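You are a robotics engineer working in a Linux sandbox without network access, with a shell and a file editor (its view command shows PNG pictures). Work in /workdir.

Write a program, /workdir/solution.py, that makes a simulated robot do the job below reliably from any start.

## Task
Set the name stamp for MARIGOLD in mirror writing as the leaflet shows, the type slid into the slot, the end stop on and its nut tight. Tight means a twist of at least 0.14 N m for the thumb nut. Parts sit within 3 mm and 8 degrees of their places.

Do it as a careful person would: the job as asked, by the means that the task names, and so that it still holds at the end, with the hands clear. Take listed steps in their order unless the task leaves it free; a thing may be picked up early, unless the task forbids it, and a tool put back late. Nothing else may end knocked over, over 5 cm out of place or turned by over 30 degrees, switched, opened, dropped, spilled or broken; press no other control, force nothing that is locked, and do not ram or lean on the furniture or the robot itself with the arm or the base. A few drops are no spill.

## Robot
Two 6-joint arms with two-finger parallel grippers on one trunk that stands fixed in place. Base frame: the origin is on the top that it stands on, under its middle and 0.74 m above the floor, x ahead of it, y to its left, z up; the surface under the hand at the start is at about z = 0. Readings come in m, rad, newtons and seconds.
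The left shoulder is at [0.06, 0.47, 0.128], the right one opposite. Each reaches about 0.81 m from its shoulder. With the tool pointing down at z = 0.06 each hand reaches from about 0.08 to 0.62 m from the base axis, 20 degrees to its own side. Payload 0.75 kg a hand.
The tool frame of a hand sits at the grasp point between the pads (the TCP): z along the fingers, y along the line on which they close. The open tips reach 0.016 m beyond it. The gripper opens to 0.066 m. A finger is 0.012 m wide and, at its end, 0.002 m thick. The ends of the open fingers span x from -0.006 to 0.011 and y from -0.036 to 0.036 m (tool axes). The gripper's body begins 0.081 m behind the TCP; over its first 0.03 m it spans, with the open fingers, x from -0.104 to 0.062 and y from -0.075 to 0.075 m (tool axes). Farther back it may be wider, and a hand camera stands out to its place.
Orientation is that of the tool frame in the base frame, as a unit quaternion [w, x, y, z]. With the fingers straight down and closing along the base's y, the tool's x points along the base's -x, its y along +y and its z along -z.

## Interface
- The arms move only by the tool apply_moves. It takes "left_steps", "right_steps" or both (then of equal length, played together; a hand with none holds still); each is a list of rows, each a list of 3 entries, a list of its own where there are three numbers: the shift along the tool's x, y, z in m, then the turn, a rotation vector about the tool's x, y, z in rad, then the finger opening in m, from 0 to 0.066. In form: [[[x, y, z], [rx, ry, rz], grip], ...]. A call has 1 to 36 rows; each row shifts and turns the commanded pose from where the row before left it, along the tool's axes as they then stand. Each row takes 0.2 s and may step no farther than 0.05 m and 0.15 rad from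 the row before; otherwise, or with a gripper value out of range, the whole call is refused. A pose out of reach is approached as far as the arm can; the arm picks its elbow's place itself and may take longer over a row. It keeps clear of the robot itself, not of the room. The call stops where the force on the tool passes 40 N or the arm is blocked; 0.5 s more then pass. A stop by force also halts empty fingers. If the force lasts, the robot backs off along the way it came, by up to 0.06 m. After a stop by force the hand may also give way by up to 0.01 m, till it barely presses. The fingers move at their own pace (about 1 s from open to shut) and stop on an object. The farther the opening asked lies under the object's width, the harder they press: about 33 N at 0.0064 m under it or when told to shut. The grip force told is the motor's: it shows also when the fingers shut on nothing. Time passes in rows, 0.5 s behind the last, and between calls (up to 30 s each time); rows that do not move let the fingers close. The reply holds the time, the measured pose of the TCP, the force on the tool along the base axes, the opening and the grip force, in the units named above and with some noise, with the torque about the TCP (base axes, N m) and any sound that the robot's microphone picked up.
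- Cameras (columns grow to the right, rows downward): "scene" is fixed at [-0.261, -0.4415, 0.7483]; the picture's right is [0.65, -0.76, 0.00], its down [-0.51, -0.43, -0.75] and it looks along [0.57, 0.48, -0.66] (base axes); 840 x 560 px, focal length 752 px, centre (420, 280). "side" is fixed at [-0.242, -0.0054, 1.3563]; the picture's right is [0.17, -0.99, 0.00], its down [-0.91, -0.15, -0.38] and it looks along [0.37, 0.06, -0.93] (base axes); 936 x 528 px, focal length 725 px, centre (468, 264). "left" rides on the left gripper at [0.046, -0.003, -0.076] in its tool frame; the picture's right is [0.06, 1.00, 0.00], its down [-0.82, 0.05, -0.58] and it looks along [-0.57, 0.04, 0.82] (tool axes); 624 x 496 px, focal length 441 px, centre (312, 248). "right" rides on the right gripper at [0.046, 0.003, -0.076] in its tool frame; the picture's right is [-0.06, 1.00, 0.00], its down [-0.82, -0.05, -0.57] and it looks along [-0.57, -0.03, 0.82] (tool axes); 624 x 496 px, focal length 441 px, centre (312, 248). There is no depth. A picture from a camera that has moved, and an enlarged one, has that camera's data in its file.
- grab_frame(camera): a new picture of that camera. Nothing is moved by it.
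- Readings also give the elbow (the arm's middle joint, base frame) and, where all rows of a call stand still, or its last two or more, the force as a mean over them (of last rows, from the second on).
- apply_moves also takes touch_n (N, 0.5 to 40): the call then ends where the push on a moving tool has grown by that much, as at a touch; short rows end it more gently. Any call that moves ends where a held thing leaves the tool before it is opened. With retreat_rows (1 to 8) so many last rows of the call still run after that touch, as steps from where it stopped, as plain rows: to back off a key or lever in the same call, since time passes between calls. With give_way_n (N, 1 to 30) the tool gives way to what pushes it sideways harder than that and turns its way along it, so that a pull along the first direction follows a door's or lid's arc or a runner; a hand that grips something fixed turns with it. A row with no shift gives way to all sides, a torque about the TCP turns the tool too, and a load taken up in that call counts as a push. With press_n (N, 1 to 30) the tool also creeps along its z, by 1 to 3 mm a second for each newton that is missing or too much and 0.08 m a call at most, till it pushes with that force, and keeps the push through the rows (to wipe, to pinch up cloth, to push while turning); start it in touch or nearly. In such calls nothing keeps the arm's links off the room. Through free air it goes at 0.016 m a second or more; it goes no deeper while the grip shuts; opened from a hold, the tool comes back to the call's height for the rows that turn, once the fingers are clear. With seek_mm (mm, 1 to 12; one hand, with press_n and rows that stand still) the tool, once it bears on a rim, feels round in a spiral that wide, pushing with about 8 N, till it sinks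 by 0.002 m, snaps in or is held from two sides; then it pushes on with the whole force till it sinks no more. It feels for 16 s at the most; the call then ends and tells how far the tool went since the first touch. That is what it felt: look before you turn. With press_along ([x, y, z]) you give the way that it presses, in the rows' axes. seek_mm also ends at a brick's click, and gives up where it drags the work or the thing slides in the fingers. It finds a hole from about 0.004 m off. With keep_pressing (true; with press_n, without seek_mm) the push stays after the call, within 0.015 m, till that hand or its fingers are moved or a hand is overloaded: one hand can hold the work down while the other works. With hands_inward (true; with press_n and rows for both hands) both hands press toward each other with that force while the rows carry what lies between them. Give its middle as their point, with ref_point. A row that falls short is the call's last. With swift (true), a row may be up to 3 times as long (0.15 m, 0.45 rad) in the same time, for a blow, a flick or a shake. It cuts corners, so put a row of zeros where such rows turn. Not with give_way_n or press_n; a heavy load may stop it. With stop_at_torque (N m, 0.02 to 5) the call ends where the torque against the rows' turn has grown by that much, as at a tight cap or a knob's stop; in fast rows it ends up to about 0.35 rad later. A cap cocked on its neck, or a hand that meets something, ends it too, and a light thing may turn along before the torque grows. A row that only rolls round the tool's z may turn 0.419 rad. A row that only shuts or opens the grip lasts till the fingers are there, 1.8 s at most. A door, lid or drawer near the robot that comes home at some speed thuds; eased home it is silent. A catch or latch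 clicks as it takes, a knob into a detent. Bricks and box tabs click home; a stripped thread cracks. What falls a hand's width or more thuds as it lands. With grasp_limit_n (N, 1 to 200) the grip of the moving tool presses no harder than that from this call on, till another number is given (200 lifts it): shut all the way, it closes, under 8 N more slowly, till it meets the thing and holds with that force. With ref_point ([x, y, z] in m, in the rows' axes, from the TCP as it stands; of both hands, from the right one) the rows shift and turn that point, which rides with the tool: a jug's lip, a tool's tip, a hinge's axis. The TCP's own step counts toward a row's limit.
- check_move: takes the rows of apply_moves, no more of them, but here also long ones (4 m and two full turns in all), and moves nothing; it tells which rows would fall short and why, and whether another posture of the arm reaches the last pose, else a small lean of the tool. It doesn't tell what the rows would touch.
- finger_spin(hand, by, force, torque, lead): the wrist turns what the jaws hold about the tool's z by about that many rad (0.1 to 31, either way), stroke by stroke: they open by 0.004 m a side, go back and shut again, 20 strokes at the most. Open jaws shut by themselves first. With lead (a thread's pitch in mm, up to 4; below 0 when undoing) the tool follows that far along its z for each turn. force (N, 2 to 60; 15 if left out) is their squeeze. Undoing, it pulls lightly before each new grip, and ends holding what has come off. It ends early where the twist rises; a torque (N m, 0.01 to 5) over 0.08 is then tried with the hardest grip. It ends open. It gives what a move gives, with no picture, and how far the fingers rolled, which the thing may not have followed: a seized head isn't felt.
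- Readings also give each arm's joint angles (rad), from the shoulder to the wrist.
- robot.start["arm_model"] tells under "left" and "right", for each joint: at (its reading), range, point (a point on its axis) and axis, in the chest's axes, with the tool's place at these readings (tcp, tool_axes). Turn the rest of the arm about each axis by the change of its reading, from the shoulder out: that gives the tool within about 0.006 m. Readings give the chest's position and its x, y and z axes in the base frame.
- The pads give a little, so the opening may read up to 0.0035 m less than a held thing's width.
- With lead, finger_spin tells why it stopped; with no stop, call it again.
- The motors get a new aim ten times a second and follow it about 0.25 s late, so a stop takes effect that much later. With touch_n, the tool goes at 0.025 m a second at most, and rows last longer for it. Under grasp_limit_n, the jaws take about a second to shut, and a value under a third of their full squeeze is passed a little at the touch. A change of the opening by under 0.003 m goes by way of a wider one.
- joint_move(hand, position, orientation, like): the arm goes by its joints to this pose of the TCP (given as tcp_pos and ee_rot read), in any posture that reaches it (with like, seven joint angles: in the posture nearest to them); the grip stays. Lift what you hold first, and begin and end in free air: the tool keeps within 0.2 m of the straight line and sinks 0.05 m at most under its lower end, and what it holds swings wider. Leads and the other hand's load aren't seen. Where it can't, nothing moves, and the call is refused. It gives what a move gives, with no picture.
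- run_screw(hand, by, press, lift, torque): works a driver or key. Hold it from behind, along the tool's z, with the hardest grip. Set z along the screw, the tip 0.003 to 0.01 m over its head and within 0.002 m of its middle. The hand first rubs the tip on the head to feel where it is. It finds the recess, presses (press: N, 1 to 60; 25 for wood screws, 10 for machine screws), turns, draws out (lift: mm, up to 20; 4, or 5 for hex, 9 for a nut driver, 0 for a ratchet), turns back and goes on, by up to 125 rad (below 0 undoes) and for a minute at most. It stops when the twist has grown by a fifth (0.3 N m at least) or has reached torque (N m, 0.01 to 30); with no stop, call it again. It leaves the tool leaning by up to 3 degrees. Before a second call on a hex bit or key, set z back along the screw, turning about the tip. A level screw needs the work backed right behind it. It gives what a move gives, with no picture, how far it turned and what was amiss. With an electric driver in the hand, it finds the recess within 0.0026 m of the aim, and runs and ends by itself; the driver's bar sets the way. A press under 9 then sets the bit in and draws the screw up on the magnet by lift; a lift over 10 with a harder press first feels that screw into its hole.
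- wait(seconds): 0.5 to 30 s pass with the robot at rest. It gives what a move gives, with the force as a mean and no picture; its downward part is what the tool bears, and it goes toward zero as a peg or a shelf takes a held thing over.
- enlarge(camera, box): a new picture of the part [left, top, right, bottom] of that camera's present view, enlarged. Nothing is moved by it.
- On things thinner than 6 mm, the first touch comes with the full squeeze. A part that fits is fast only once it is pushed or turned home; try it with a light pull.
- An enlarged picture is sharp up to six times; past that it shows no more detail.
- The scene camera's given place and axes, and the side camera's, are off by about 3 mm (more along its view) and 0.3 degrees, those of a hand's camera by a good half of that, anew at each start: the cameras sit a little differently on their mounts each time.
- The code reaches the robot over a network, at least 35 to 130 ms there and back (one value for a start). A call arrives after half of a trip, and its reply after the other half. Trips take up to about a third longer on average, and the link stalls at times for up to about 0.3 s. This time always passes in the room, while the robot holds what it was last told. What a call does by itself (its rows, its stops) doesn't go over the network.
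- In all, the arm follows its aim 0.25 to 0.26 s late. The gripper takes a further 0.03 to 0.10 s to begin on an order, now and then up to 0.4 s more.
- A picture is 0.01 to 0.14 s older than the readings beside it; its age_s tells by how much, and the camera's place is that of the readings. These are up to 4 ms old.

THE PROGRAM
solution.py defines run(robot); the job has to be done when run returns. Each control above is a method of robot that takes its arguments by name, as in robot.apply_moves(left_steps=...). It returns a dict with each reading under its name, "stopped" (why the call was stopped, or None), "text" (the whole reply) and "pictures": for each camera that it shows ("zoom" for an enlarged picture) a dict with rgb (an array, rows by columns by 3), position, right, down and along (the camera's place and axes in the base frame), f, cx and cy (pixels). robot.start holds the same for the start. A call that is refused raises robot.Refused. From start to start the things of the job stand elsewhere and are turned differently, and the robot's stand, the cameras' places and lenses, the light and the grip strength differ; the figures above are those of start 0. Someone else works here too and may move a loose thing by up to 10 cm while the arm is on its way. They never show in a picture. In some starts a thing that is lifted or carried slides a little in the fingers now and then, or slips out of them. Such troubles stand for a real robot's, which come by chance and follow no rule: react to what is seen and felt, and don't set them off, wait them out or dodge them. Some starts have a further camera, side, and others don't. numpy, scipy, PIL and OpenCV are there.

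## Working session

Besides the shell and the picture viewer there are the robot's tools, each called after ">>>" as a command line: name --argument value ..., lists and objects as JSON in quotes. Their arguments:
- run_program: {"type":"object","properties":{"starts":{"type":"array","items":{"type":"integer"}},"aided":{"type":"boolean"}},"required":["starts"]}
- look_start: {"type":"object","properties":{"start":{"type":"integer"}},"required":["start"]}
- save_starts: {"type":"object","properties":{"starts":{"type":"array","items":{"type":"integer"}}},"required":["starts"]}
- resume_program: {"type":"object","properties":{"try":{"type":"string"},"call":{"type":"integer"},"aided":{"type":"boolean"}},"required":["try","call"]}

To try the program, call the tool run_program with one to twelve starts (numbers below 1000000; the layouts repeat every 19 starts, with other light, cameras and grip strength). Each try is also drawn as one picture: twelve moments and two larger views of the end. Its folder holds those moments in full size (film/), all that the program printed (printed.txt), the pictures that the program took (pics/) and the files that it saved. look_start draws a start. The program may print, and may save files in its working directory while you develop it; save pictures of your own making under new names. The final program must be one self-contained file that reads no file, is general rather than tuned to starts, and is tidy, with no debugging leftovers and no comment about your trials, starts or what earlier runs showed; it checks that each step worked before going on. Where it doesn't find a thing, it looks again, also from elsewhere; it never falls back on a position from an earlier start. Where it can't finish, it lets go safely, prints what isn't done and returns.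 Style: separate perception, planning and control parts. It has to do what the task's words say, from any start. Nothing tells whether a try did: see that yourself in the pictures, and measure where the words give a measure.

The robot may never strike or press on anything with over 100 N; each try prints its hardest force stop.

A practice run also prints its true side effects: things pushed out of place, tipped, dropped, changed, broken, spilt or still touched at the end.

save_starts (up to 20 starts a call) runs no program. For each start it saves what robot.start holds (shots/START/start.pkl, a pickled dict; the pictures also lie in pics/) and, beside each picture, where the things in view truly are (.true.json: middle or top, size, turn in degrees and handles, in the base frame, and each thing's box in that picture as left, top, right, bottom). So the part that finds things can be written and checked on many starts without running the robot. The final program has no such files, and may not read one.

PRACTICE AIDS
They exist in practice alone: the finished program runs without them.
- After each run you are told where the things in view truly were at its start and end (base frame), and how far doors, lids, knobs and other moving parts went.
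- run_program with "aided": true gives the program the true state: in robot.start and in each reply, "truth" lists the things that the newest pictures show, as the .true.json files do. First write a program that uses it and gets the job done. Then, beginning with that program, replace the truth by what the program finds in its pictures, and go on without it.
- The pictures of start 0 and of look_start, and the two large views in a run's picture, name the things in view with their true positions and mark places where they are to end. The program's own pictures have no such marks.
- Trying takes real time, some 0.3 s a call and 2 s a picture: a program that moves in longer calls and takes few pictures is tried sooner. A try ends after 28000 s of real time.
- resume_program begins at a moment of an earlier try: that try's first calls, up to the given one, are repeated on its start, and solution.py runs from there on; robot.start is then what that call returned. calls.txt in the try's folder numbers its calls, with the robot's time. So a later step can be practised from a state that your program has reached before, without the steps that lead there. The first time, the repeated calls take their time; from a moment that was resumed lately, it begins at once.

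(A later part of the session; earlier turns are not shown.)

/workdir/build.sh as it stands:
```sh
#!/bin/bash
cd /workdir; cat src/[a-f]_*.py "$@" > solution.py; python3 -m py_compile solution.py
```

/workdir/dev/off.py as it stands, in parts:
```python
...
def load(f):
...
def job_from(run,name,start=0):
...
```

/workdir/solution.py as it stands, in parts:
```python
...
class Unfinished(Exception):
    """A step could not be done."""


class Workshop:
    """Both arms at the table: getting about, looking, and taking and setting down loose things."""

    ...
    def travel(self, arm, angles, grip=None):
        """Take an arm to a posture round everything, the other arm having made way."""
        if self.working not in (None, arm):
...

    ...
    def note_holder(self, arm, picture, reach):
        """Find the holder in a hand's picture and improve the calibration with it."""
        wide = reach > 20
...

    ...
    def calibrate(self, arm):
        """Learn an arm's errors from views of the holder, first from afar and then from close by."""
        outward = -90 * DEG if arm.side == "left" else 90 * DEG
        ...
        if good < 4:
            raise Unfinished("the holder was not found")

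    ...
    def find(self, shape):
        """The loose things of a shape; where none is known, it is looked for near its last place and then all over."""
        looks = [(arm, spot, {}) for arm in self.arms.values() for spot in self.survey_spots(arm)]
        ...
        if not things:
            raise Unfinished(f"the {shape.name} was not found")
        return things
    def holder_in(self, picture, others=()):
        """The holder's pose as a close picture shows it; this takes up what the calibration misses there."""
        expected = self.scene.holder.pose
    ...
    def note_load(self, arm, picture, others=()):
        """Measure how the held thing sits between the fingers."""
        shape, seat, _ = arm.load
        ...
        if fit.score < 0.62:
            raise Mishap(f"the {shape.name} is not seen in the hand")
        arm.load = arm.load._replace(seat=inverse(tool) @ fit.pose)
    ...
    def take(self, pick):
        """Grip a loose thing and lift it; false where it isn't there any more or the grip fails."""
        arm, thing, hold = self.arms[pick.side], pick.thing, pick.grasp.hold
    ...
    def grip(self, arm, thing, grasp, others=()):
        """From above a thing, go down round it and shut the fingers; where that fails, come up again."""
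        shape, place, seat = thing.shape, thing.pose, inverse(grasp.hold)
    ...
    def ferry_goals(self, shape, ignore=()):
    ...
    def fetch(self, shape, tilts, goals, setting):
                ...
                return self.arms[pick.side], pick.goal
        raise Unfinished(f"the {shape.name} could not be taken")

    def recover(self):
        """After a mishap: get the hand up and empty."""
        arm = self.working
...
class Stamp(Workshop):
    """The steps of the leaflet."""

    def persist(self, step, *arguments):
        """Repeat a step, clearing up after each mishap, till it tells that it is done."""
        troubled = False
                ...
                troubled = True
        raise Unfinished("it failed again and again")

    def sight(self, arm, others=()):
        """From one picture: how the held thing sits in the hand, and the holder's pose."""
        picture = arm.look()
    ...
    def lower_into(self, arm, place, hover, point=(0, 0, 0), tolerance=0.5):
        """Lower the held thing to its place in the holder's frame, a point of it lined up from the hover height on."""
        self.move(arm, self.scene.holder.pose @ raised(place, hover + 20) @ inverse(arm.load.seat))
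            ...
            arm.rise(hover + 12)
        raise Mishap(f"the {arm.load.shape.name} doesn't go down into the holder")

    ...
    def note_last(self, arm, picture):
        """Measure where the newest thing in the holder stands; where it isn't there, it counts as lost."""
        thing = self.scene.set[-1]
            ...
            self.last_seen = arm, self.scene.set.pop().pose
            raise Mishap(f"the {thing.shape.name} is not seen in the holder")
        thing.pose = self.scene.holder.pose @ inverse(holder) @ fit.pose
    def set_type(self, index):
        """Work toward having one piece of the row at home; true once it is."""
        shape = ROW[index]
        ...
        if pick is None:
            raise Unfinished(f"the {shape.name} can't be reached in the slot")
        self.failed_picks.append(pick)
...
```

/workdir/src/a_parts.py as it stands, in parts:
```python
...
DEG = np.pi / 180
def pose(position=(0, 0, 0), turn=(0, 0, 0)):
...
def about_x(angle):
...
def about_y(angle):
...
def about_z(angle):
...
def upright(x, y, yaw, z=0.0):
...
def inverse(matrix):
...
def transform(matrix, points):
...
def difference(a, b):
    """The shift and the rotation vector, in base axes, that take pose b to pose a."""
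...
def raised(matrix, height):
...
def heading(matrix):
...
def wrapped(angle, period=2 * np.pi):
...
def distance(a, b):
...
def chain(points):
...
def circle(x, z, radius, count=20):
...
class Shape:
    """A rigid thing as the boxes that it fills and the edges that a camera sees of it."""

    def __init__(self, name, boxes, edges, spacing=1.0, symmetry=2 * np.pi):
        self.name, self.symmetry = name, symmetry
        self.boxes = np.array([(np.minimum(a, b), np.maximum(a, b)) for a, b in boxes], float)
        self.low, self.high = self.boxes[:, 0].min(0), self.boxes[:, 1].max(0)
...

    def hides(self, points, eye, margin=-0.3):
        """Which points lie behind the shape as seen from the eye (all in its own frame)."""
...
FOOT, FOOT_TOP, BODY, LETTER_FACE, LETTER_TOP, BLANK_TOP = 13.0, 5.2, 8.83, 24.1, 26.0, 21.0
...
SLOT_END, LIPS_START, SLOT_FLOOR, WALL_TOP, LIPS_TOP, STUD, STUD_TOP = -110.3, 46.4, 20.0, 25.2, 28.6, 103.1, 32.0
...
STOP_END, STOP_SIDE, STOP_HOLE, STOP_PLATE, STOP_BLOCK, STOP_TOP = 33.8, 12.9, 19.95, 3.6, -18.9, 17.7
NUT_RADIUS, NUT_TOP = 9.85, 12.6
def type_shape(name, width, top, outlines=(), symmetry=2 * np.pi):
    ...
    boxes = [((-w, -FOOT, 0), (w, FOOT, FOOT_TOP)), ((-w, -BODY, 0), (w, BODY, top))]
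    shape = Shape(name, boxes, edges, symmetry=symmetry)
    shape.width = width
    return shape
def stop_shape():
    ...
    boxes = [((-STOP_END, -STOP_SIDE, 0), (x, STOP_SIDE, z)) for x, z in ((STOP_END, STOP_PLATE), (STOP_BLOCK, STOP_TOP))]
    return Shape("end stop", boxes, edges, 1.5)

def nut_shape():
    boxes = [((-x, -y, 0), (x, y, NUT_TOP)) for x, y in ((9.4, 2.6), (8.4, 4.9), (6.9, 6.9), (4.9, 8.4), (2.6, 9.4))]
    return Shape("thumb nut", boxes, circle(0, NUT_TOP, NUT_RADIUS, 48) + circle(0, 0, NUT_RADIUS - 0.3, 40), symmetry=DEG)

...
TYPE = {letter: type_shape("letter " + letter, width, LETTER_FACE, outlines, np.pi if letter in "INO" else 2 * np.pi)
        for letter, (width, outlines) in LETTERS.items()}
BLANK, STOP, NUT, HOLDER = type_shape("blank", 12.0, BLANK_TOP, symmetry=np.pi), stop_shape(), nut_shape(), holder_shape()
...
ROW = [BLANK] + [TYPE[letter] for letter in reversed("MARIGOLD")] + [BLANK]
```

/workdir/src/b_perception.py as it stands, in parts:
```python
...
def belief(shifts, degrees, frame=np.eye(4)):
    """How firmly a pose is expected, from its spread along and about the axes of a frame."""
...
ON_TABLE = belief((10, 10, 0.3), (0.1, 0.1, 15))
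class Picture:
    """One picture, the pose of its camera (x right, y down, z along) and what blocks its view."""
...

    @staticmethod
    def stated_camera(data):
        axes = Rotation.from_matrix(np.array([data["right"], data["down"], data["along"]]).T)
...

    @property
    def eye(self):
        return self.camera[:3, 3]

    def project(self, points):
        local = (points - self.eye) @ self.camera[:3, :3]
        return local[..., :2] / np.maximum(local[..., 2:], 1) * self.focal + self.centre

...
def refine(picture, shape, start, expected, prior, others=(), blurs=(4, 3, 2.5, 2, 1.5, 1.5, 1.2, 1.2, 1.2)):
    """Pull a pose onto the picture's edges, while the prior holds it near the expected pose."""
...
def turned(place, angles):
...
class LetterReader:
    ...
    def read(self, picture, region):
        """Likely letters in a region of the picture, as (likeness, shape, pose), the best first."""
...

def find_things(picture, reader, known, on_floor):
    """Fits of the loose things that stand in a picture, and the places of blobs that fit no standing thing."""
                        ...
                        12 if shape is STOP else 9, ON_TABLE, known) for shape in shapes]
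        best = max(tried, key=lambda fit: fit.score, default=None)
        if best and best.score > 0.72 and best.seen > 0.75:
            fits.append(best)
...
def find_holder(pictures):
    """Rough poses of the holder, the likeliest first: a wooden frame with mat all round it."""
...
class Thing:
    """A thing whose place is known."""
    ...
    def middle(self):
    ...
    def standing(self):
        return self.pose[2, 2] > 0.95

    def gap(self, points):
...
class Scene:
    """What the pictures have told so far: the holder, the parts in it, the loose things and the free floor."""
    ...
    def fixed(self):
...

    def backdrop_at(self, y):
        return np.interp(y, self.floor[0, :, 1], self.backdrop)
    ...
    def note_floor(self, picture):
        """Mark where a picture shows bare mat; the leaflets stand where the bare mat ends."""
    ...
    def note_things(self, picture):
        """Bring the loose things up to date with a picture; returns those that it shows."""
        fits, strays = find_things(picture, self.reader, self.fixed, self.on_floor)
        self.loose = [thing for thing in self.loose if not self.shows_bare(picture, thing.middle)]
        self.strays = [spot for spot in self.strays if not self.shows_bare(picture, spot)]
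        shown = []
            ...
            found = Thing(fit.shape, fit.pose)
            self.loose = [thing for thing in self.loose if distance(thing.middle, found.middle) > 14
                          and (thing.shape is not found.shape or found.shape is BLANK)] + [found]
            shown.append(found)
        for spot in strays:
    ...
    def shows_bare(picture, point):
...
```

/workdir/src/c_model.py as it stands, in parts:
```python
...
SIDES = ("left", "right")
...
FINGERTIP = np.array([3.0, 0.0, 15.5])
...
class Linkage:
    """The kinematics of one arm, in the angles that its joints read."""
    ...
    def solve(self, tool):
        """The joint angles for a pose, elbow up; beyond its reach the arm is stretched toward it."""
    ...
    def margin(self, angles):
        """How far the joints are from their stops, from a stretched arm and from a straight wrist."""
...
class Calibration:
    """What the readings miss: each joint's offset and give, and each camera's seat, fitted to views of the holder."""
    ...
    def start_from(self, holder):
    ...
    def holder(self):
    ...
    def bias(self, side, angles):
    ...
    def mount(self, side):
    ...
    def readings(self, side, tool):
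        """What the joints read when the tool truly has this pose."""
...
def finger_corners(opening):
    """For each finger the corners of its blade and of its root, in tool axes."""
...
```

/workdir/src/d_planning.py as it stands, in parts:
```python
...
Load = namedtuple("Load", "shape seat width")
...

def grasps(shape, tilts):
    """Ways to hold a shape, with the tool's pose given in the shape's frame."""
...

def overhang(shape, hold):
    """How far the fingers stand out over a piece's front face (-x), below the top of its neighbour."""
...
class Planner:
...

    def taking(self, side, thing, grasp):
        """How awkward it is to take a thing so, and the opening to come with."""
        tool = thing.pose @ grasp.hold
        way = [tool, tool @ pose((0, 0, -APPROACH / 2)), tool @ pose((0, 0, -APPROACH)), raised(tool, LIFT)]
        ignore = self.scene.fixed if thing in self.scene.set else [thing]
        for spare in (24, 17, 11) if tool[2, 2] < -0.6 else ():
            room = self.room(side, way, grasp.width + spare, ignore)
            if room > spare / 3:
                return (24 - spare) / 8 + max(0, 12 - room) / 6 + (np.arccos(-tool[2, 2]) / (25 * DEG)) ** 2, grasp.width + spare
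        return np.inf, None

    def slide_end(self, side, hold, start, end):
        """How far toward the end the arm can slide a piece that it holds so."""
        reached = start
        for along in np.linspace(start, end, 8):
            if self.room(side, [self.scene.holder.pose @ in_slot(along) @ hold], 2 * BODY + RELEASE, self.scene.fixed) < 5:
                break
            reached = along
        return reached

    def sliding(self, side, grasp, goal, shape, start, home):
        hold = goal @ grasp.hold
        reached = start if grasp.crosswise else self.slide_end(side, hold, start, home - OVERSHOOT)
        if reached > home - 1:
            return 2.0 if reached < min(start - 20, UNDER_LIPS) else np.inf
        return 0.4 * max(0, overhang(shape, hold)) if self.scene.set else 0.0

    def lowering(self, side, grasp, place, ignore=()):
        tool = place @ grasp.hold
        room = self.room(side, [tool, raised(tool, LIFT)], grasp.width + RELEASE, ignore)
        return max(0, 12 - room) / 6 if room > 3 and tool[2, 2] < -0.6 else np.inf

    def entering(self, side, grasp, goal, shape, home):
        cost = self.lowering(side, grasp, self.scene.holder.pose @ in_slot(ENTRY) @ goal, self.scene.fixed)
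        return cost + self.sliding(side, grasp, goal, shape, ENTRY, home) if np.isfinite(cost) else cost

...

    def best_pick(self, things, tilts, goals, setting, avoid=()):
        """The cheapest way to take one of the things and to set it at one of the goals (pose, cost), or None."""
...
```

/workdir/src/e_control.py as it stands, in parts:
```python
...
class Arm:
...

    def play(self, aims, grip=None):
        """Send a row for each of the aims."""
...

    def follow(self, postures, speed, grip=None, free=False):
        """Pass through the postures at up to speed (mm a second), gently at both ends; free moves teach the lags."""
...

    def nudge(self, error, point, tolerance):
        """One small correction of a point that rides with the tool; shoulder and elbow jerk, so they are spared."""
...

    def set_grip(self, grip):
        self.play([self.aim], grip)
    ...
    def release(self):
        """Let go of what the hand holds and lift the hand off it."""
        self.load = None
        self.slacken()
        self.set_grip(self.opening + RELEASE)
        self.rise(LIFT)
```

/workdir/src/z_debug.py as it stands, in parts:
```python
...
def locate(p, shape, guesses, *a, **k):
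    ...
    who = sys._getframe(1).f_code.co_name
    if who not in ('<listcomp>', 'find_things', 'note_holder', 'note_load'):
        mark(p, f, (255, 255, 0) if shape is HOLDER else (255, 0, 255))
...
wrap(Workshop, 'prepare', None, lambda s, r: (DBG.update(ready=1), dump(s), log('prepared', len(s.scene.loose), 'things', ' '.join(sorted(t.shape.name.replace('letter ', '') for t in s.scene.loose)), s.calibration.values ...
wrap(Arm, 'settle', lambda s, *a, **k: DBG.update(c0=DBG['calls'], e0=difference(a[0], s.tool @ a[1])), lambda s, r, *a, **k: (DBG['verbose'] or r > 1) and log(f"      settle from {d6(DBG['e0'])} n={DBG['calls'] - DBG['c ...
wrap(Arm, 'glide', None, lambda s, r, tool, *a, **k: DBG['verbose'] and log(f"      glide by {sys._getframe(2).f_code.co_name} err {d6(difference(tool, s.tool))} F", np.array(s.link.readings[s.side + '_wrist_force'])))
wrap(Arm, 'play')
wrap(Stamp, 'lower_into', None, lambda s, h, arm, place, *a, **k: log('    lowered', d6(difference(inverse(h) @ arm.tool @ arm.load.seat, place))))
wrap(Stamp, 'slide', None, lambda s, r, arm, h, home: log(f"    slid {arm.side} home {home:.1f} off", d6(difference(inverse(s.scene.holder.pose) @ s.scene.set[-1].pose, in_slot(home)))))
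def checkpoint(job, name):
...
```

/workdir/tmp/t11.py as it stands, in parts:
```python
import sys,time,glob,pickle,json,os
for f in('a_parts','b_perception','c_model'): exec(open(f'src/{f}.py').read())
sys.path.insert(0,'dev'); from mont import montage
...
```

View /workdir/tmp/a.png

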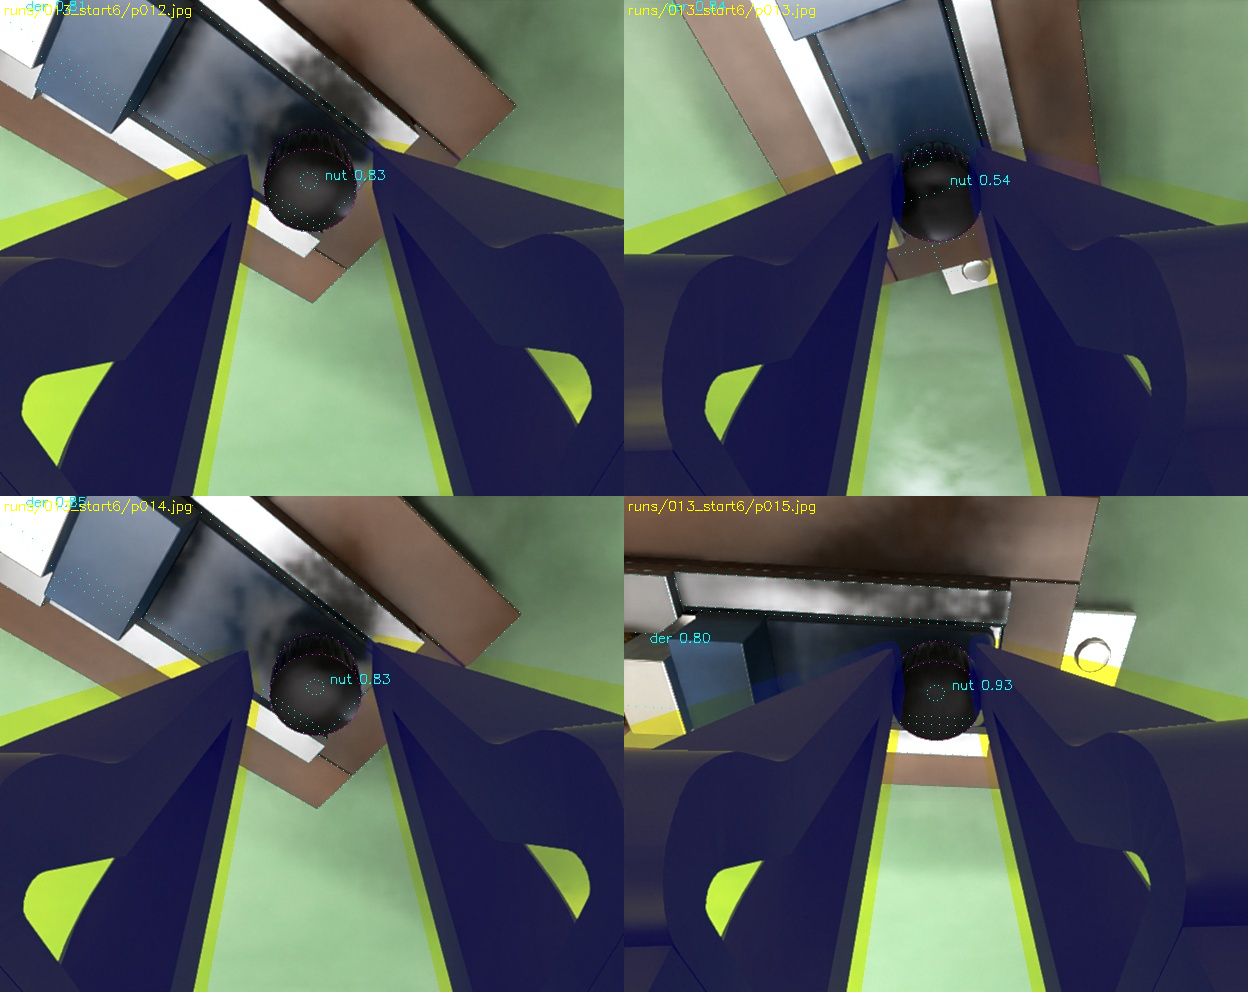

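```bash
cd /workdir && cat > tmp/q1.py <<'EOF'
import sys; sys.path.insert(0,'/workdir/dev')
from off import *
job=job_from('/workdir/runs/009_start3','end',3)
sc=job.scene; pl=job.planner
print([(t.shape.name,t.pose[:3,3],round(heading(t.pose)/DEG)) for t in sc.loose]); print(sc.holder.pose[:3,3])
print(np.c_[sc.floor[0,:,1],sc.backdrop][90:140:3].T)
t=[t for t in sc.loose if t.shape is BLANK][0]
for side in SIDES:
    for g in grasps(BLANK,range(-45,46,15)):
        if g.cost: continue
        tool=t.pose@g.hold
        way=[tool, tool @ pose((0, 0, -APPROACH / 2)), tool @ pose((0, 0, -APPROACH)), raised(tool, LIFT)]
        out=[]
        for w in way:
            a=pl.posture(side,w,.04)
            out.append(None if a is None else round(pl.clearance(side,a,g.width+11,ignore=[t]),1))
        print(side,g.crosswise,(tool[:3,2]).round(2),out)
EOF
python3 tmp/q1.py; grep -n "blank" runs/009_start3/log.txt | tail -5; python3 -c "
import json;d=json.load(open('/workdir/shots/3/pics/000_scene.true.json'));print([(x.get('name'),x.get('middle'),x.get('size'),x.get('turn')) for x in (d if isinstance(d,list) else d['things'])])" 2>&1 | cut -c1-2500
```

```text
[('letter E', array([397.5, 280.2,   0. ]), -88), ('thumb nut', array([372.8,  83.6,   0. ]), 0), ('end stop', array([149.4, 306.9,   0.1]), -155), ('letter N', array([ 394.3, -242.2,    0. ]), 86), ('blank', array([396. ,  91.4,  -0. ]), 49)]
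[340.   18.2   0. ]
[[-30. -15.   0.  15.  30.  45.  60.  75.  90. 105. 120. 135. 150. 165. 180. 195. 210.]
 [475. 480. 480. 485. 485. 525. 640. 640. 640. 640. 640. 640. 640. 440. 440. 440. 440.]]
left False [ 0.5  0.5 -0.7] [np.float64(-9.4), np.float64(-3.3), np.float64(1.3), np.float64(21.2)]
left False [ 0.3  0.4 -0.9] [np.float64(-3.6), np.float64(6.1), np.float64(14.6), np.float64(27.3)]
left False [ 0.2  0.2 -1. ] [np.float64(-1.7), np.float64(14.9), np.float64(25.1), np.float64(30.1)]
left False [ 0. -0. -1.] [np.float64(-0.3), np.float64(12.4), np.float64(19.6), np.float64(18.6)]
left False [-0.2 -0.2 -1. ] [np.float64(-23.5), np.float64(-20.3), np.float64(-17.2), np.float64(-10.1)]
left False [-0.3 -0.4 -0.9] [np.float64(-49.2), np.float64(-50.3), np.float64(-51.4), np.float64(-35.8)]
left False [-0.5 -0.5 -0.7] [np.float64(-70.2), np.float64(-75.5), np.float64(-80.7), np.float64(-56.8)]
left False [-0.5 -0.5 -0.7] [np.float64(-36.3), np.float64(-55.9), np.float64(-61.2), np.float64(-22.9)]
left False [-0.3 -0.4 -0.9] [np.float64(-5.5), np.float64(-6.6), np.float64(-7.6), np.float64(8.0)]
left False [-0.2 -0.2 -1. ] [np.float64(0.1), np.float64(16.9), np.float64(20.1), np.float64(27.2)]
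left False [ 0. -0. -1.] [np.float64(-0.3), np.float64(16.9), np.float64(32.9), np.float64(31.8)]
left False [ 0.2  0.2 -1. ] [np.float64(-1.7), np.float64(14.9), np.float64(25.1), np.float64(30.1)]
left False [ 0.3  0.4 -0.9] [np.float64(-3.6), np.float64(6.1), np.float64(14.6), np.float64(27.3)]
left False [ 0.5  0.5 -0.7] [np.float64(-10.8), np.float64(-4.1), np.float64(1.3), np.float64(21.2)]
left True [-0.5  0.5 -0.7] [None, None, None, None]
left True [-0.4  0.3 -0.9] [None, None, None, None]
left True [-0.2  0.2 -1. ] [None, None, None, None]
left True [ 0. -0. -1.] [None, None, None, None]
left True [ 0.2 -0.2 -1. ] [np.float64(-0.7), np.float64(15.2), np.float64(26.4), np.float64(32.9)]
left True [ 0.4 -0.3 -0.9] [np.float64(-2.6), np.float64(6.3), np.float64(14.4), np.float64(28.8)]
left True [ 0.5 -0.5 -0.7] [None, None, None, None]
left True [ 0.5 -0.5 -0.7] [None, None, None, None]
left True [ 0.4 -0.3 -0.9] [np.float64(-2.6), np.float64(6.3), np.float64(14.4), np.float64(28.8)]
left True [ 0.2 -0.2 -1. ] [np.float64(-0.7), np.float64(15.2), np.float64(26.4), np.float64(32.9)]
left True [ 0. -0. -1.] [np.float64(1.4), np.float64(17.6), np.float64(36.1), np.float64(33.9)]
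left True [-0.2  0.2 -1. ] [np.float64(0.4), np.float64(1.2), np.float64(3.7), np.float64(13.9)]
left True [-0.4  0.3 -0.9] [None, None, None, None]
left True [-0.5  0.5 -0.7] [None, None, None, None]
right False [ 0.5  0.5 -0.7] [np.float64(-9.4), np.float64(-3.3), np.float64(1.3), np.float64(21.2)]
right False [ 0.3  0.4 -0.9] [np.float64(-3.6), np.float64(6.2), np.float64(14.7), np.float64(27.3)]
right False [ 0.2  0.2 -1. ] [None, None, None, None]
right False [ 0. -0. -1.] [None, None, None, None]
right False [-0.2 -0.2 -1. ] [None, None, None, None]
right False [-0.3 -0.4 -0.9] [None, None, None, None]
right False [-0.5 -0.5 -0.7] [None, None, None, None]
right False [-0.5 -0.5 -0.7] [None, None, None, None]
right False [-0.3 -0.4 -0.9] [None, None, None, None]
right False [-0.2 -0.2 -1. ] [None, None, None, None]
right False [ 0. -0. -1.] [None, None, None, None]
right False [ 0.2  0.2 -1. ] [None, None, None, None]
right False [ 0.3  0.4 -0.9] [np.float64(-3.6), np.float64(6.2), np.float64(14.7), np.float64(27.3)]
right False [ 0.5  0.5 -0.7] [np.float64(-10.8), np.float64(-4.1), np.float64(1.3), np.float64(21.2)]
right True [-0.5  0.5 -0.7] [None, None, None, None]
right True [-0.4  0.3 -0.9] [None, None, None, None]
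right True [-0.2  0.2 -1. ] [None, None, None, None]
right True [ 0. -0. -1.] [None, None, None, None]
right True [ 0.2 -0.2 -1. ] [None, None, None, None]
right True [ 0.4 -0.3 -0.9] [None, None, None, None]
right True [ 0.5 -0.5 -0.7] [None, None, None, None]
right True [ 0.5 -0.5 -0.7] [None, None, None, None]
right True [ 0.4 -0.3 -0.9] [None, None, None, None]
right True [ 0.2 -0.2 -1. ] [None, None, None, None]
right True [ 0. -0. -1.] [None, None, None, None]
right True [-0.2  0.2 -1. ] [None, None, None, None]
right True [-0.4  0.3 -0.9] [None, None, None, None]
right True [-0.5  0.5 -0.7] [None, None, None, None]
[('blank spacer', None, [0.012, 0.026, 0.021], None), ('letter d type', None, [0.017, 0.026, 0.026], None), ('letter l type', None, [0.014, 0.026, 0.026], None), ('letter o type', None, [0.019, 0.026, 0.026], None), ('letter g type', None, [0.017, 0.026, 0.026], None), ('letter i type', None, [0.011, 0.026, 0.026], None), ('letter r type', None, [0.016, 0.026, 0.026], None), ('letter a type', None, [0.018, 0.026, 0.026], None), ('letter m type', None, [0.021, 0.026, 0.026], None), ('blank spacer', None, [0.012, 0.026, 0.021], None), ('end stop', None, [0.068, 0.026, 0.019], None), ('thumb nut', None, [0.02, 0.02, 0.014], None), ('type holder', None, [0.236, 0.044, 0.022], None), ('pattern card', None, [0.36, 0.128, 0.153], None), ('letter n type', None, [0.019, 0.026, 0.026], None), ('letter e type', None, [0.015, 0.026, 0.026], None)]grep: runs/009_start3/log.txt: No such file or directory
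```

```bash
cd /workdir && cp -r src tmp/src_before_nut && python3 - <<'EOF'
import re
def sub(path, old, new, count=1):
    s=open(path).read(); assert s.count(old)>=1, (path, old); open(path,'w').write(s.replace(old,new) if count==0 else s.replace(old,new,count))
A,B,D,E,F=['src/%s.py'%n for n in ('a_parts','b_perception','d_planning','e_control','f_job')]

# ---------------- shapes
sub(A,'''    """A rigid thing as the boxes that it fills and the edges that a camera sees of it."""

    def __init__(self, name, boxes, edges, spacing=1.0, symmetry=2 * np.pi):
        self.name, self.symmetry = name, symmetry
''','''    """A rigid thing: the boxes that it fills, the edges that a camera sees, and the turns in which it can lie."""

    def __init__(self, name, boxes, edges, spacing=1.0, symmetry=2 * np.pi, fallen=()):
        self.name, self.symmetry, self.rests = name, symmetry, [np.eye(4), *fallen]
''')
sub(A,'''    def hides(self, points''','''    def grounded(self, turn):
        """Its pose when, turned so, it touches the table with its middle over the origin."""
        place = turn @ pose(-self.middle)
        return raised(place, -transform(place, self.corners)[:, 2].min())

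    def hides(self, points''')
sub(A,'''    shape = Shape(name, boxes, edges, symmetry=symmetry)
''','''    flank = np.pi / 2 + np.arctan2(FOOT - BODY, top - FOOT_TOP)
    fallen = about_y(np.pi / 2), about_y(-np.pi / 2), about_x(flank), about_x(-flank), about_x(np.pi)
    shape = Shape(name, boxes, edges, symmetry=symmetry, fallen=fallen)
''')
sub(A,'''    return Shape("end stop", boxes, edges, 1.5)''','''    back = np.pi - np.arctan2(STOP_TOP - STOP_PLATE, STOP_END - STOP_BLOCK)
    return Shape("end stop", boxes, edges, 1.5, fallen=(about_x(np.pi / 2), about_x(-np.pi / 2), about_y(-np.pi / 2), about_y(back)))''')
sub(A,'''    return Shape("thumb nut", boxes, circle(0, NUT_TOP, NUT_RADIUS, 48) + circle(0, 0, NUT_RADIUS - 0.3, 40), symmetry=DEG)''',
'''    edges = circle(0, NUT_TOP, NUT_RADIUS, 48) + circle(0, 0, NUT_RADIUS - 0.3, 40)
    return Shape("thumb nut", boxes, edges, symmetry=DEG, fallen=(about_y(np.pi / 2), about_y(np.pi)))''')

# ---------------- perception
sub(B,'''        best = max(tried, key=lambda fit: fit.score, default=None)
        if best and best.score > 0.72 and best.seen > 0.75:''','''        best = max(tried, key=lambda fit: fit.score, default=None)
        if best and best.score > 0.72 and best.seen > 0.75 and overlap(best, known) < 3:''')
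sub(B,'''def find_things(picture''','''def overlap(fit, others):
    """How deep a fitted thing would stand inside others."""
    points = transform(fit.pose, fit.shape.points)
    return max(-other.gap(points).min() for other in others)


def find_things(picture''')
sub(B,'''        self.loose = [thing for thing in self.loose if not self.shows_bare(picture, thing.middle)]
''','''        self.loose = [thing for thing in self.loose if not self.is_gone(picture, thing)]
''')
sub(B,'''            self.loose = [thing for thing in self.loose if distance(thing.middle, found.middle) > 14
                          and (thing.shape is not found.shape or found.shape is BLANK)] + [found]
''','''            self.loose = [thing for thing in self.loose if distance(thing.middle, found.middle) > 14] + [found]
''')
sub(B,'''    @staticmethod
    def well_shown(''','''    def is_gone(self, picture, thing):
        if self.shows_bare(picture, thing.middle):
            return True
        if not self.well_shown(picture, thing.middle[None, None])[0, 0]:
            return False
        others = [other for other in self.fixed + self.loose if other is not thing]
        return locate(picture, thing.shape, [thing.pose], 6, ON_TABLE, others).score < 0.55

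    @staticmethod
    def well_shown(''')

# ---------------- planning
s=open(D).read()
a=s.index('def grasps(shape'); b=s.index('def overhang')
s=s[:a]+'''def backed(tool, length=APPROACH):
    return tool @ pose((0, 0, -length))


def grasps(shape, tilts):
    """Ways to hold a shape, with the tool's pose given in the shape's frame; a ledge limits the tilt on some sides."""
    tip = FINGERTIP
    if shape is NUT:
        sides, tip = [(yaw, 2 * NUT_RADIUS, shape.middle, False, 180) for yaw in range(0, 360, 20)], (0, 0, tip[2] - 2)
    elif shape is STOP:
        sides = [(yaw, 2 * STOP_SIDE, (-26, 0, 9.5), False, 180) for yaw in (0, 180)]
        sides += [(yaw, STOP_BLOCK + STOP_END, (-26.5, 0, 9.5), True, 60) for yaw in (90, 270)]
    else:
        sides = [(yaw, 2 * BODY, (shift, 0, 12.5), False, 65) for yaw in (0, 180) for shift in (0, 2.5, -2.5)]
        sides += [(yaw, shape.width, (0, 0, 12.5), True, 180) for yaw in (90, 270)]
    return [Grasp(pose(point) @ pointing(yaw * DEG, tilt * DEG) @ pose(np.negative(tip)), width, crosswise, 0.2 * (0 < abs(point[0]) < 5))
            for yaw, width, point, crosswise, limit in sides for tilt in tilts if abs(tilt) <= limit]


'''+s[b:]
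a=s.index('    def taking(self'); b=s.index('    def sliding(self')
s=s[:a]+'''    def taking(self, side, thing, grasp):
        """How awkward it is to take a thing so, and the opening to come with."""
        tool = thing.pose @ grasp.hold
        if tool[2, 2] > -0.5 or transform(tool, np.vstack(finger_corners(grasp.width + 11)))[:, 2].min() < 2.5:
            return np.inf, None
        way = [tool, backed(tool, APPROACH / 2), backed(tool), raised(tool, LIFT)]
        ignore = self.scene.fixed if thing in self.scene.set else [thing]
        for spare, needed, cost in ((24, 8, 0), (17, 5.5, 0.9), (11, 3.5, 1.6), (8, 0.5, 4), (6, -3, 12)):
            room = self.room(side, way, grasp.width + spare, ignore)
            if room > needed:
                return cost + max(0, 12 - room) / 6 + (np.arccos(-tool[2, 2]) / (25 * DEG)) ** 2, grasp.width + spare
            if room < -12:
                break
        return np.inf, None

    def slide_end(self, side, hold, start, end):
        """How far toward the end the arm can slide a piece that it holds so."""
        reached = start
        for along in np.linspace(start, end, 8):
            tool = self.scene.holder.pose @ in_slot(along) @ hold
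            if self.room(side, [tool, backed(tool)], 2 * BODY + RELEASE, self.scene.fixed) < 5:
                break
            reached = along
        return reached

'''+s[b:]
a=s.index('    def lowering(self'); b=s.index('    def entering(self')
s=s[:a]+'''    def lowering(self, side, grasp, place, ignore=()):
        tool = place @ grasp.hold
        if tool[2, 2] > -0.5:
            return np.inf
        room = self.room(side, [tool, backed(tool), raised(tool, LIFT)], grasp.width + RELEASE, ignore)
        return max(0, 12 - room) / 6 + 0.3 * (np.arccos(-tool[2, 2]) / (25 * DEG)) ** 2 if room > 3 else np.inf

'''+s[b:]
a=s.index('    def best_pick(self')
s=s[:a]+'''    def ferry_goals(self, shape, ignore=(), fallen=False):
        """Poses on the mat with their costs; what has fallen over may be let go leaning, or on its side for a start."""
        turns = [(np.eye(4), 0.0)]
        if fallen:
            leans = [(np.eye(4), 0.0)] + [(lean(sign * 12 * DEG), 1.5) for lean in (about_x, about_y) for sign in (1, -1)]
            turns = [(rest @ lean, 12 * round(1 - rest[2, 2]) + cost) for rest in shape.rests for lean, cost in leans]
        places = [(shape.grounded(turn), cost) for turn, cost in turns]
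        yaw = heading(self.scene.holder.pose)
        return [(upright(*spot[:2], yaw + turn) @ place, cost + 0.3 * rank + 0.5 * abs(wrapped(turn, max(shape.symmetry, np.pi))))
                for rank, spot in enumerate(self.free_spots(shape, ignore)) for turn in np.arange(-150, 181, 30) * DEG
                for place, cost in places]

    def stroke(self, side):
        """The posture for turning the nut, at the start of the longest clear roll of the wrist, and that roll."""
        tool = self.scene.holder.pose @ in_slot(STUD, STOP_PLATE) @ grasps(NUT, [0])[0].hold
        angles, sign = self.calibration.readings(side, tool), self.calibration.linkages[side].signs[5]
        rolls = np.linspace(-2.85, 2.85, 39)
        postures = np.c_[np.tile(angles[:5], (len(rolls), 1)), sign * rolls]
        clear = [self.calibration.linkages[side].margin(posture) > 0.1
                 and self.clearance(side, posture, 30, ignore=self.scene.fixed) > 8 for posture in postures]
        labels, count = ndimage.label(clear)
        if not count:
            return None, 0.0
        longest = np.nonzero(labels == 1 + np.bincount(labels)[1:].argmax())[0]
        return postures[longest[0]], np.ptp(rolls[longest])

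'''+s[a:]
open(D,'w').write(s)

# ---------------- control
s=open(E).read()
a=s.index('    def play(self'); b=s.index('    def follow(self')
s=s[:a]+'''    def send(self, steps, aim, **limits):
        """Send one call of rows that ends at an aim."""
        rows = [[(step[:3] / 1000).tolist(), step[3:].tolist(), self.grip / 1000] for step in steps]
        stopped = self.link.call("apply_moves", **{self.side + "_steps": rows}, **limits)["stopped"]
        self.aim = aim
        if stopped:
            self.swing(self.slack_aim)
            raise Mishap(stopped)
        if self.load and not self.holding:
            raise Mishap("the hand is empty")

    def play(self, aims, grip=None):
        """Send a row, or as many as it takes, for each of the aims."""
        self.grip = self.grip if grip is None else float(np.clip(grip, 0, 66))
        steps, ends = [], []
        for start, end in chain([self.aim] + list(aims)):
            count = 1
            while True:
                tools = [self.linkage.tool(aim) for aim in np.linspace(start, end, count + 1)]
                parts = np.array([difference(inverse(a) @ b, np.eye(4)) for a, b in chain(tools)])
                if distance(parts[:, :3], 0).max() < 49 and distance(parts[:, 3:], 0).max() < 0.148:
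                    break
                count += 1
            steps.extend(parts)
            ends.extend(np.linspace(start, end, count + 1)[1:])
        for first in range(0, len(steps), 36):
            self.send(steps[first:first + 36], ends[first:first + 36][-1])

    def roll(self, angle, pace=0.4, **limits):
        """Turn the last joint alone, by an angle about the tool's z."""
        count = int(abs(angle) / pace) + 1
        steps = [np.r_[np.zeros(5), angle / count]] * count + [np.zeros(6)]
        self.send(steps, self.aim + np.r_[np.zeros(5), angle * self.linkage.signs[5]], **limits)

'''+s[b:]
a=s.index('    def nudge(self'); b=s.index('    def set_grip(self')
s=s[:a]+'''    def nudge(self, error, point, scale):
        """One small correction of a point that rides with the tool; shoulder and elbow jerk, so they are spared."""
        angles = self.angles
        jacobian = scale @ self.linkage.jacobian(angles + self.calibration.bias(self.side, angles), point)
        for joints in ((1, 0, 0, 1, 1, 1), (1, 1, 1, 1, 1, 1)):
            usable = jacobian * joints
            change = np.linalg.solve(usable.T @ usable + np.diag(0.25 / self.EASE ** 2), usable.T @ error)
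            if np.abs(error - usable @ change).max() < 0.9:
                break
        way = np.sign(change)
        aim = way * np.maximum(way * (self.aim + 0.7 * change), way * (angles + change + self.stiction.lag(angles, 0.6 * way)))
        low, high = (angles + self.stiction.lag(angles, sign) + sign * (0.008 + np.abs(change)) for sign in (-1, 1))
        self.play([np.where(np.abs(change) < 0.0008, self.aim, np.clip(aim, low, high))] * 2)

    def settle(self, goal, seat, shifts, degrees, tries=8):
        """Bring the frame that sits so on the tool to the goal, within tolerances along and about the goal's axes.

        Returns the number of corrections made.
        """
        scale = np.kron(np.eye(2), goal[:3, :3].T) / np.r_[shifts, np.multiply(degrees, DEG)][:, None]
        for attempt in range(tries):
            error = scale @ difference(goal, self.tool @ seat)
            if np.abs(error).max() <= 1:
                return attempt
            self.nudge(error, (self.tool @ seat)[:3, 3], scale)
        return tries

'''+s[b:]
s=s.replace('''        self.set_grip(self.opening + RELEASE)
        self.rise(LIFT)''','''        self.set_grip(self.opening + RELEASE)
        self.glide(backed(self.tool), free=True)''').replace("and lift the hand off it","and draw the hand back")
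s=s.replace('''    @property
    def slack_aim(self):''','''    @property
    def twist(self):
        """How hard the hand twists what it holds about the tool's z (N m)."""
        return -self.tool[:3, 2] @ self.link.readings[self.side + "_moment"]

    @property
    def slack_aim(self):''')
open(E,'w').write(s)
EOF
cat > src/f_job.py <<'EOF'

# ======================================================================================
# The job
# ======================================================================================

class Unfinished(Exception):
    """A step could not be done."""


class Workshop:
    """Both arms at the table: getting about, looking, and taking and setting down loose things."""

    def __init__(self, robot):
        self.link, self.scene = Link(robot), Scene()
        linkages = {side: Linkage(side) for side in SIDES}
        mounts = {side: inverse(linkages[side].tool(self.link.angles(side))) @ Picture.stated_camera(robot.start["pictures"][side])
                  for side in SIDES}
        self.fixed_cameras = [name for name in robot.start["pictures"] if name not in SIDES]
        self.calibration = Calibration(linkages, mounts, upright(330, 0, -90 * DEG))
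        self.scene.holder = Thing(HOLDER, self.calibration.holder)
        self.planner = Planner(self.scene, self.calibration)
        self.arms = {side: Arm(self.link, side, self.calibration) for side in SIDES}
        self.working, self.last_seen, self.failed_picks = None, None, []

    # ---- getting about

    def rest_posture(self, side):
        linkage = self.calibration.linkages[side]
        return linkage.solve(pose((320, 0.8 * linkage.shoulder[1], 230)) @ pointing(0, 0))

    def travel(self, arm, angles, grip=None):
        """Take an arm to a posture round everything, the other arm having made way."""
        if self.working not in (None, arm):
            self.park(self.working)
        self.working = arm
        opening = max(arm.opening, grip or 0)
        arm.follow(self.planner.route(arm.side, arm.angles, angles, opening, arm.load), 110 if arm.load else 170, grip, free=True)

    def move(self, arm, tool, grip=None):
        self.travel(arm, self.calibration.readings(arm.side, tool), grip)

    def park(self, arm):
        self.travel(arm, self.rest_posture(arm.side))
        self.working = None

    # ---- looking

    def note_holder(self, arm, picture, reach):
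        """Find the holder in a hand's picture and improve the calibration with it."""
        wide = reach > 20
        guesses = [raised(guess, height) for guess in turned(self.calibration.holder, np.arange(-10, 11, 2.5) * DEG if wide else (0,))
                   for height in ((-20, -10, 0, 10, 20) if wide else (0,))]
        fit = locate(picture, HOLDER, guesses, reach, belief([reach] * 3, [reach / 4.4] * 3), self.scene.set, 1.3 if wide else 0.8)
        if fit.score < 0.7 or fit.seen < 0.08:
            return False
        self.calibration.add(arm.side, arm.angles, picture.camera, fit)
        self.scene.move_holder(self.calibration.holder)
        picture.camera = arm.tool @ self.calibration.mount(arm.side)
        return True

    def look_at(self, arm, target, reach, **manner):
        angles = self.planner.view(arm.side, arm.angles, target, reach, **manner)
        if angles is None:
            return None
        self.travel(arm, angles, 66)
        return arm.look()

    def calibrate(self, arm):
        """Learn an arm's errors from views of the holder, first from afar and then from close by."""
        outward = -90 * DEG if arm.side == "left" else 90 * DEG
        views = ((0, 240, 0, 0), (60, 190, 100, 0), (-70, 150, 180, 15), (75, 140, 180, 10), (0, 280, 90, 25),
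                 (-70, 150, 0, -15), (75, 140, 0, -10), (0, 200, -70, 0))
        good = 0
        for along, reach, yaw, tilt in views:
            target = transform(self.calibration.holder, (along, 0, SLOT_FLOOR))
            picture = self.look_at(arm, target, reach if good else 240, yaw=outward - np.sign(outward) * yaw * DEG, tilt=tilt * DEG)
            if picture and self.note_holder(arm, picture, 50 if good < 1 else 25 if good < 3 else 12):
                good += 1
                if good > 3:
                    self.scene.note_floor(picture)
                    self.scene.note_things(picture)
        if good < 4:
            raise Unfinished("the holder was not found")

    def inspect(self, arm, x, y, reach=290, **manner):
        picture = self.look_at(arm, np.array([x, y, 10]), reach, tilt=20 * DEG, row=-0.2, **manner)
        if picture:
            self.note_holder(arm, picture, 6)
            self.scene.note_floor(picture)
            self.scene.note_things(picture)
        return picture

    def survey_spots(self, arm):
        sign = 1 if arm.side == "left" else -1
        return [(x, sign * y) for x, y in ((430, 90), (380, 270), (230, 260), (100, 230), (110, 70), (240, 80))]

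    def prepare(self):
        for arm in self.arms.values():
            arm.swing(self.rest_posture(arm.side))
        pictures = [Picture(self.link.frame(name)) for name in self.fixed_cameras]
        for picture in pictures:
            self.scene.note_floor(picture)
        self.calibration.start_from(find_holder(pictures)[0])
        self.scene.move_holder(self.calibration.holder)
        for arm in self.arms.values():
            self.calibrate(arm)
            for spot in self.survey_spots(arm):
                self.inspect(arm, *spot)

    def find(self, shape):
        """The loose things of a shape; where none is known, it is looked for near its last place and then all over."""
        looks = [(arm, spot, {}) for arm in self.arms.values() for spot in self.survey_spots(arm)]
        if self.last_seen:
            arm, place = self.last_seen
            looks = [(arm, place[:2, 3], dict(reach=260, yaw=yaw * DEG)) for yaw in (0, 120, 240)] + looks
        for arm, spot, manner in looks:
            if any(thing.shape is shape for thing in self.scene.loose):
                break
            self.inspect(arm, *spot, **manner)
        things = [thing for thing in self.scene.loose if thing.shape is shape]
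        if not things:
            raise Unfinished(f"the {shape.name} was not found")
        return things

    def holder_in(self, picture, others=()):
        """The holder's pose as a close picture shows it; this takes up what the calibration misses there."""
        expected, prior, others = self.scene.holder.pose, belief([1.5] * 3, [0.4] * 3), self.scene.set + list(others)
        fits = [locate(picture, HOLDER, [expected], 3, prior, others, 0.5), refine(picture, HOLDER, expected, expected, prior, others)]
        fits = [fit for fit in fits if fit.score > 0.7 and distance(fit.pose[:3, 3], expected[:3, 3]) < 4.5]
        return max(fits, key=lambda fit: fit.score).pose if fits else expected

    def note_load(self, arm, picture, others=()):
        """Measure how the held thing sits between the fingers."""
        shape, seat, _ = arm.load
        tool = arm.tool
        guesses = [tool @ pose(FINGERTIP, (0, pitch * DEG, 0)) @ pose(-FINGERTIP) @ seat for pitch in range(-24, 25, 4)]
        prior = belief((4, 2, 3), (1.5, 3, 1.5), tool)
        fit = locate(picture, shape, guesses, 7, prior, others, 0.4, keep=4)
        same = refine(picture, shape, tool @ seat, tool @ seat, prior, others)
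        fit = same if same.score > fit.score - 0.03 else fit
        if fit.score < 0.62:
            raise Mishap(f"the {shape.name} is not seen in the hand")
        arm.load = arm.load._replace(seat=inverse(tool) @ fit.pose)
        return Thing(shape, fit.pose, 1)

    # ---- taking and setting down

    def take(self, pick):
        """Grip a loose thing and lift it; false where it isn't there any more or the grip fails."""
        arm, thing = self.arms[pick.side], pick.thing
        self.last_seen = arm, thing.pose
        self.move(arm, backed(thing.pose @ pick.grasp.hold), pick.opening)
        prior = belief((8, 8, 1), (0.3, 0.3, 5)) if thing.standing else belief((4, 4, 2), (3, 3, 4))
        fit = locate(arm.look(), thing.shape, [thing.pose], 9, prior, self.scene.fixed)
        if fit.score < 0.72:
            self.scene.loose.remove(thing)
            return False
        thing.pose = fit.pose
        if not self.grip(arm, thing, pick.grasp):
            self.failed_picks.append(pick)
            return False
        self.scene.loose.remove(thing)
        self.note_load(arm, arm.look())
        arm.rise(LIFT)
        return True

    def grip(self, arm, thing, grasp, others=()):
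        """From above a thing, go down round it and shut the fingers; where that fails, come up again."""
        shape, place, opening = thing.shape, thing.pose, arm.grip
        prior = belief((3, 3, 1), (0.5, 0.5, 3)) if thing.standing else belief((3, 3, 2), (3, 3, 3))
        arm.glide(backed(place @ grasp.hold, 17), free=True)
        for near in (False, True):
            fit = locate(arm.look(), shape, [place], 4, prior, others, 0.5)
            if fit.score < 0.65:
                break
            place = fit.pose
            if not near:
                room = max(1, (opening - grasp.width) / 2 - 2.5)
                arm.settle(backed(place @ grasp.hold, 17) @ pose(FINGERTIP), pose(FINGERTIP), (4, room, 4), (4, 4, 4))
                arm.glide(place @ grasp.hold, 25)
                continue
            tolerance = ((0.7, 1.5, 1.5), (1.5, 1.2, 30)) if shape is NUT else ((1.5, 2, 2), (2.5, 2.5, 3))
            arm.settle(place @ grasp.hold @ pose(FINGERTIP), pose(FINGERTIP), *tolerance, 6)
            seat = inverse(arm.tool) @ place
            arm.set_grip(0)
            if -3 < arm.opening - grasp.width < 1.2:
                arm.load = Load(shape, seat, grasp.width)
                return True
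            arm.set_grip(opening)
        arm.glide(backed(arm.tool), free=True)
        return False

    def put_down(self, arm, place):
        """Set what the hand holds on the mat, as near to a pose as it sits in the hand."""
        shape = arm.load.shape
        self.move(arm, raised(place, LIFT) @ inverse(arm.load.seat))
        self.note_load(arm, arm.look())
        arm.glide(raised(place, 5) @ inverse(arm.load.seat), free=True)
        arm.glide(raised(place, -1.5) @ inverse(arm.load.seat), 15)
        self.last_seen = arm, place
        arm.release()
        self.scene.loose.append(Thing(shape, place))

    def fetch(self, shape, tilts, goals, setting):
        """Take a thing so that it can be set at one of the goals; where it lies badly, it is first moved or stood up."""
        for _ in range(12):
            things = self.find(shape)
            standing = [thing for thing in things if thing.standing]
            pick = self.planner.best_pick(standing, tilts, goals, setting, self.failed_picks)
            ferry = None if pick and pick.cost < 3.5 else self.planner.best_pick(
                standing or things, range(-45, 46, 5) if standing else range(-175, 181, 5),
                self.planner.ferry_goals(shape, things, not standing), self.planner.lowering, self.failed_picks)
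            if ferry and (not pick or ferry.cost + 3 < pick.cost):
                if self.take(ferry):
                    self.put_down(self.arms[ferry.side], ferry.goal)
            elif not pick:
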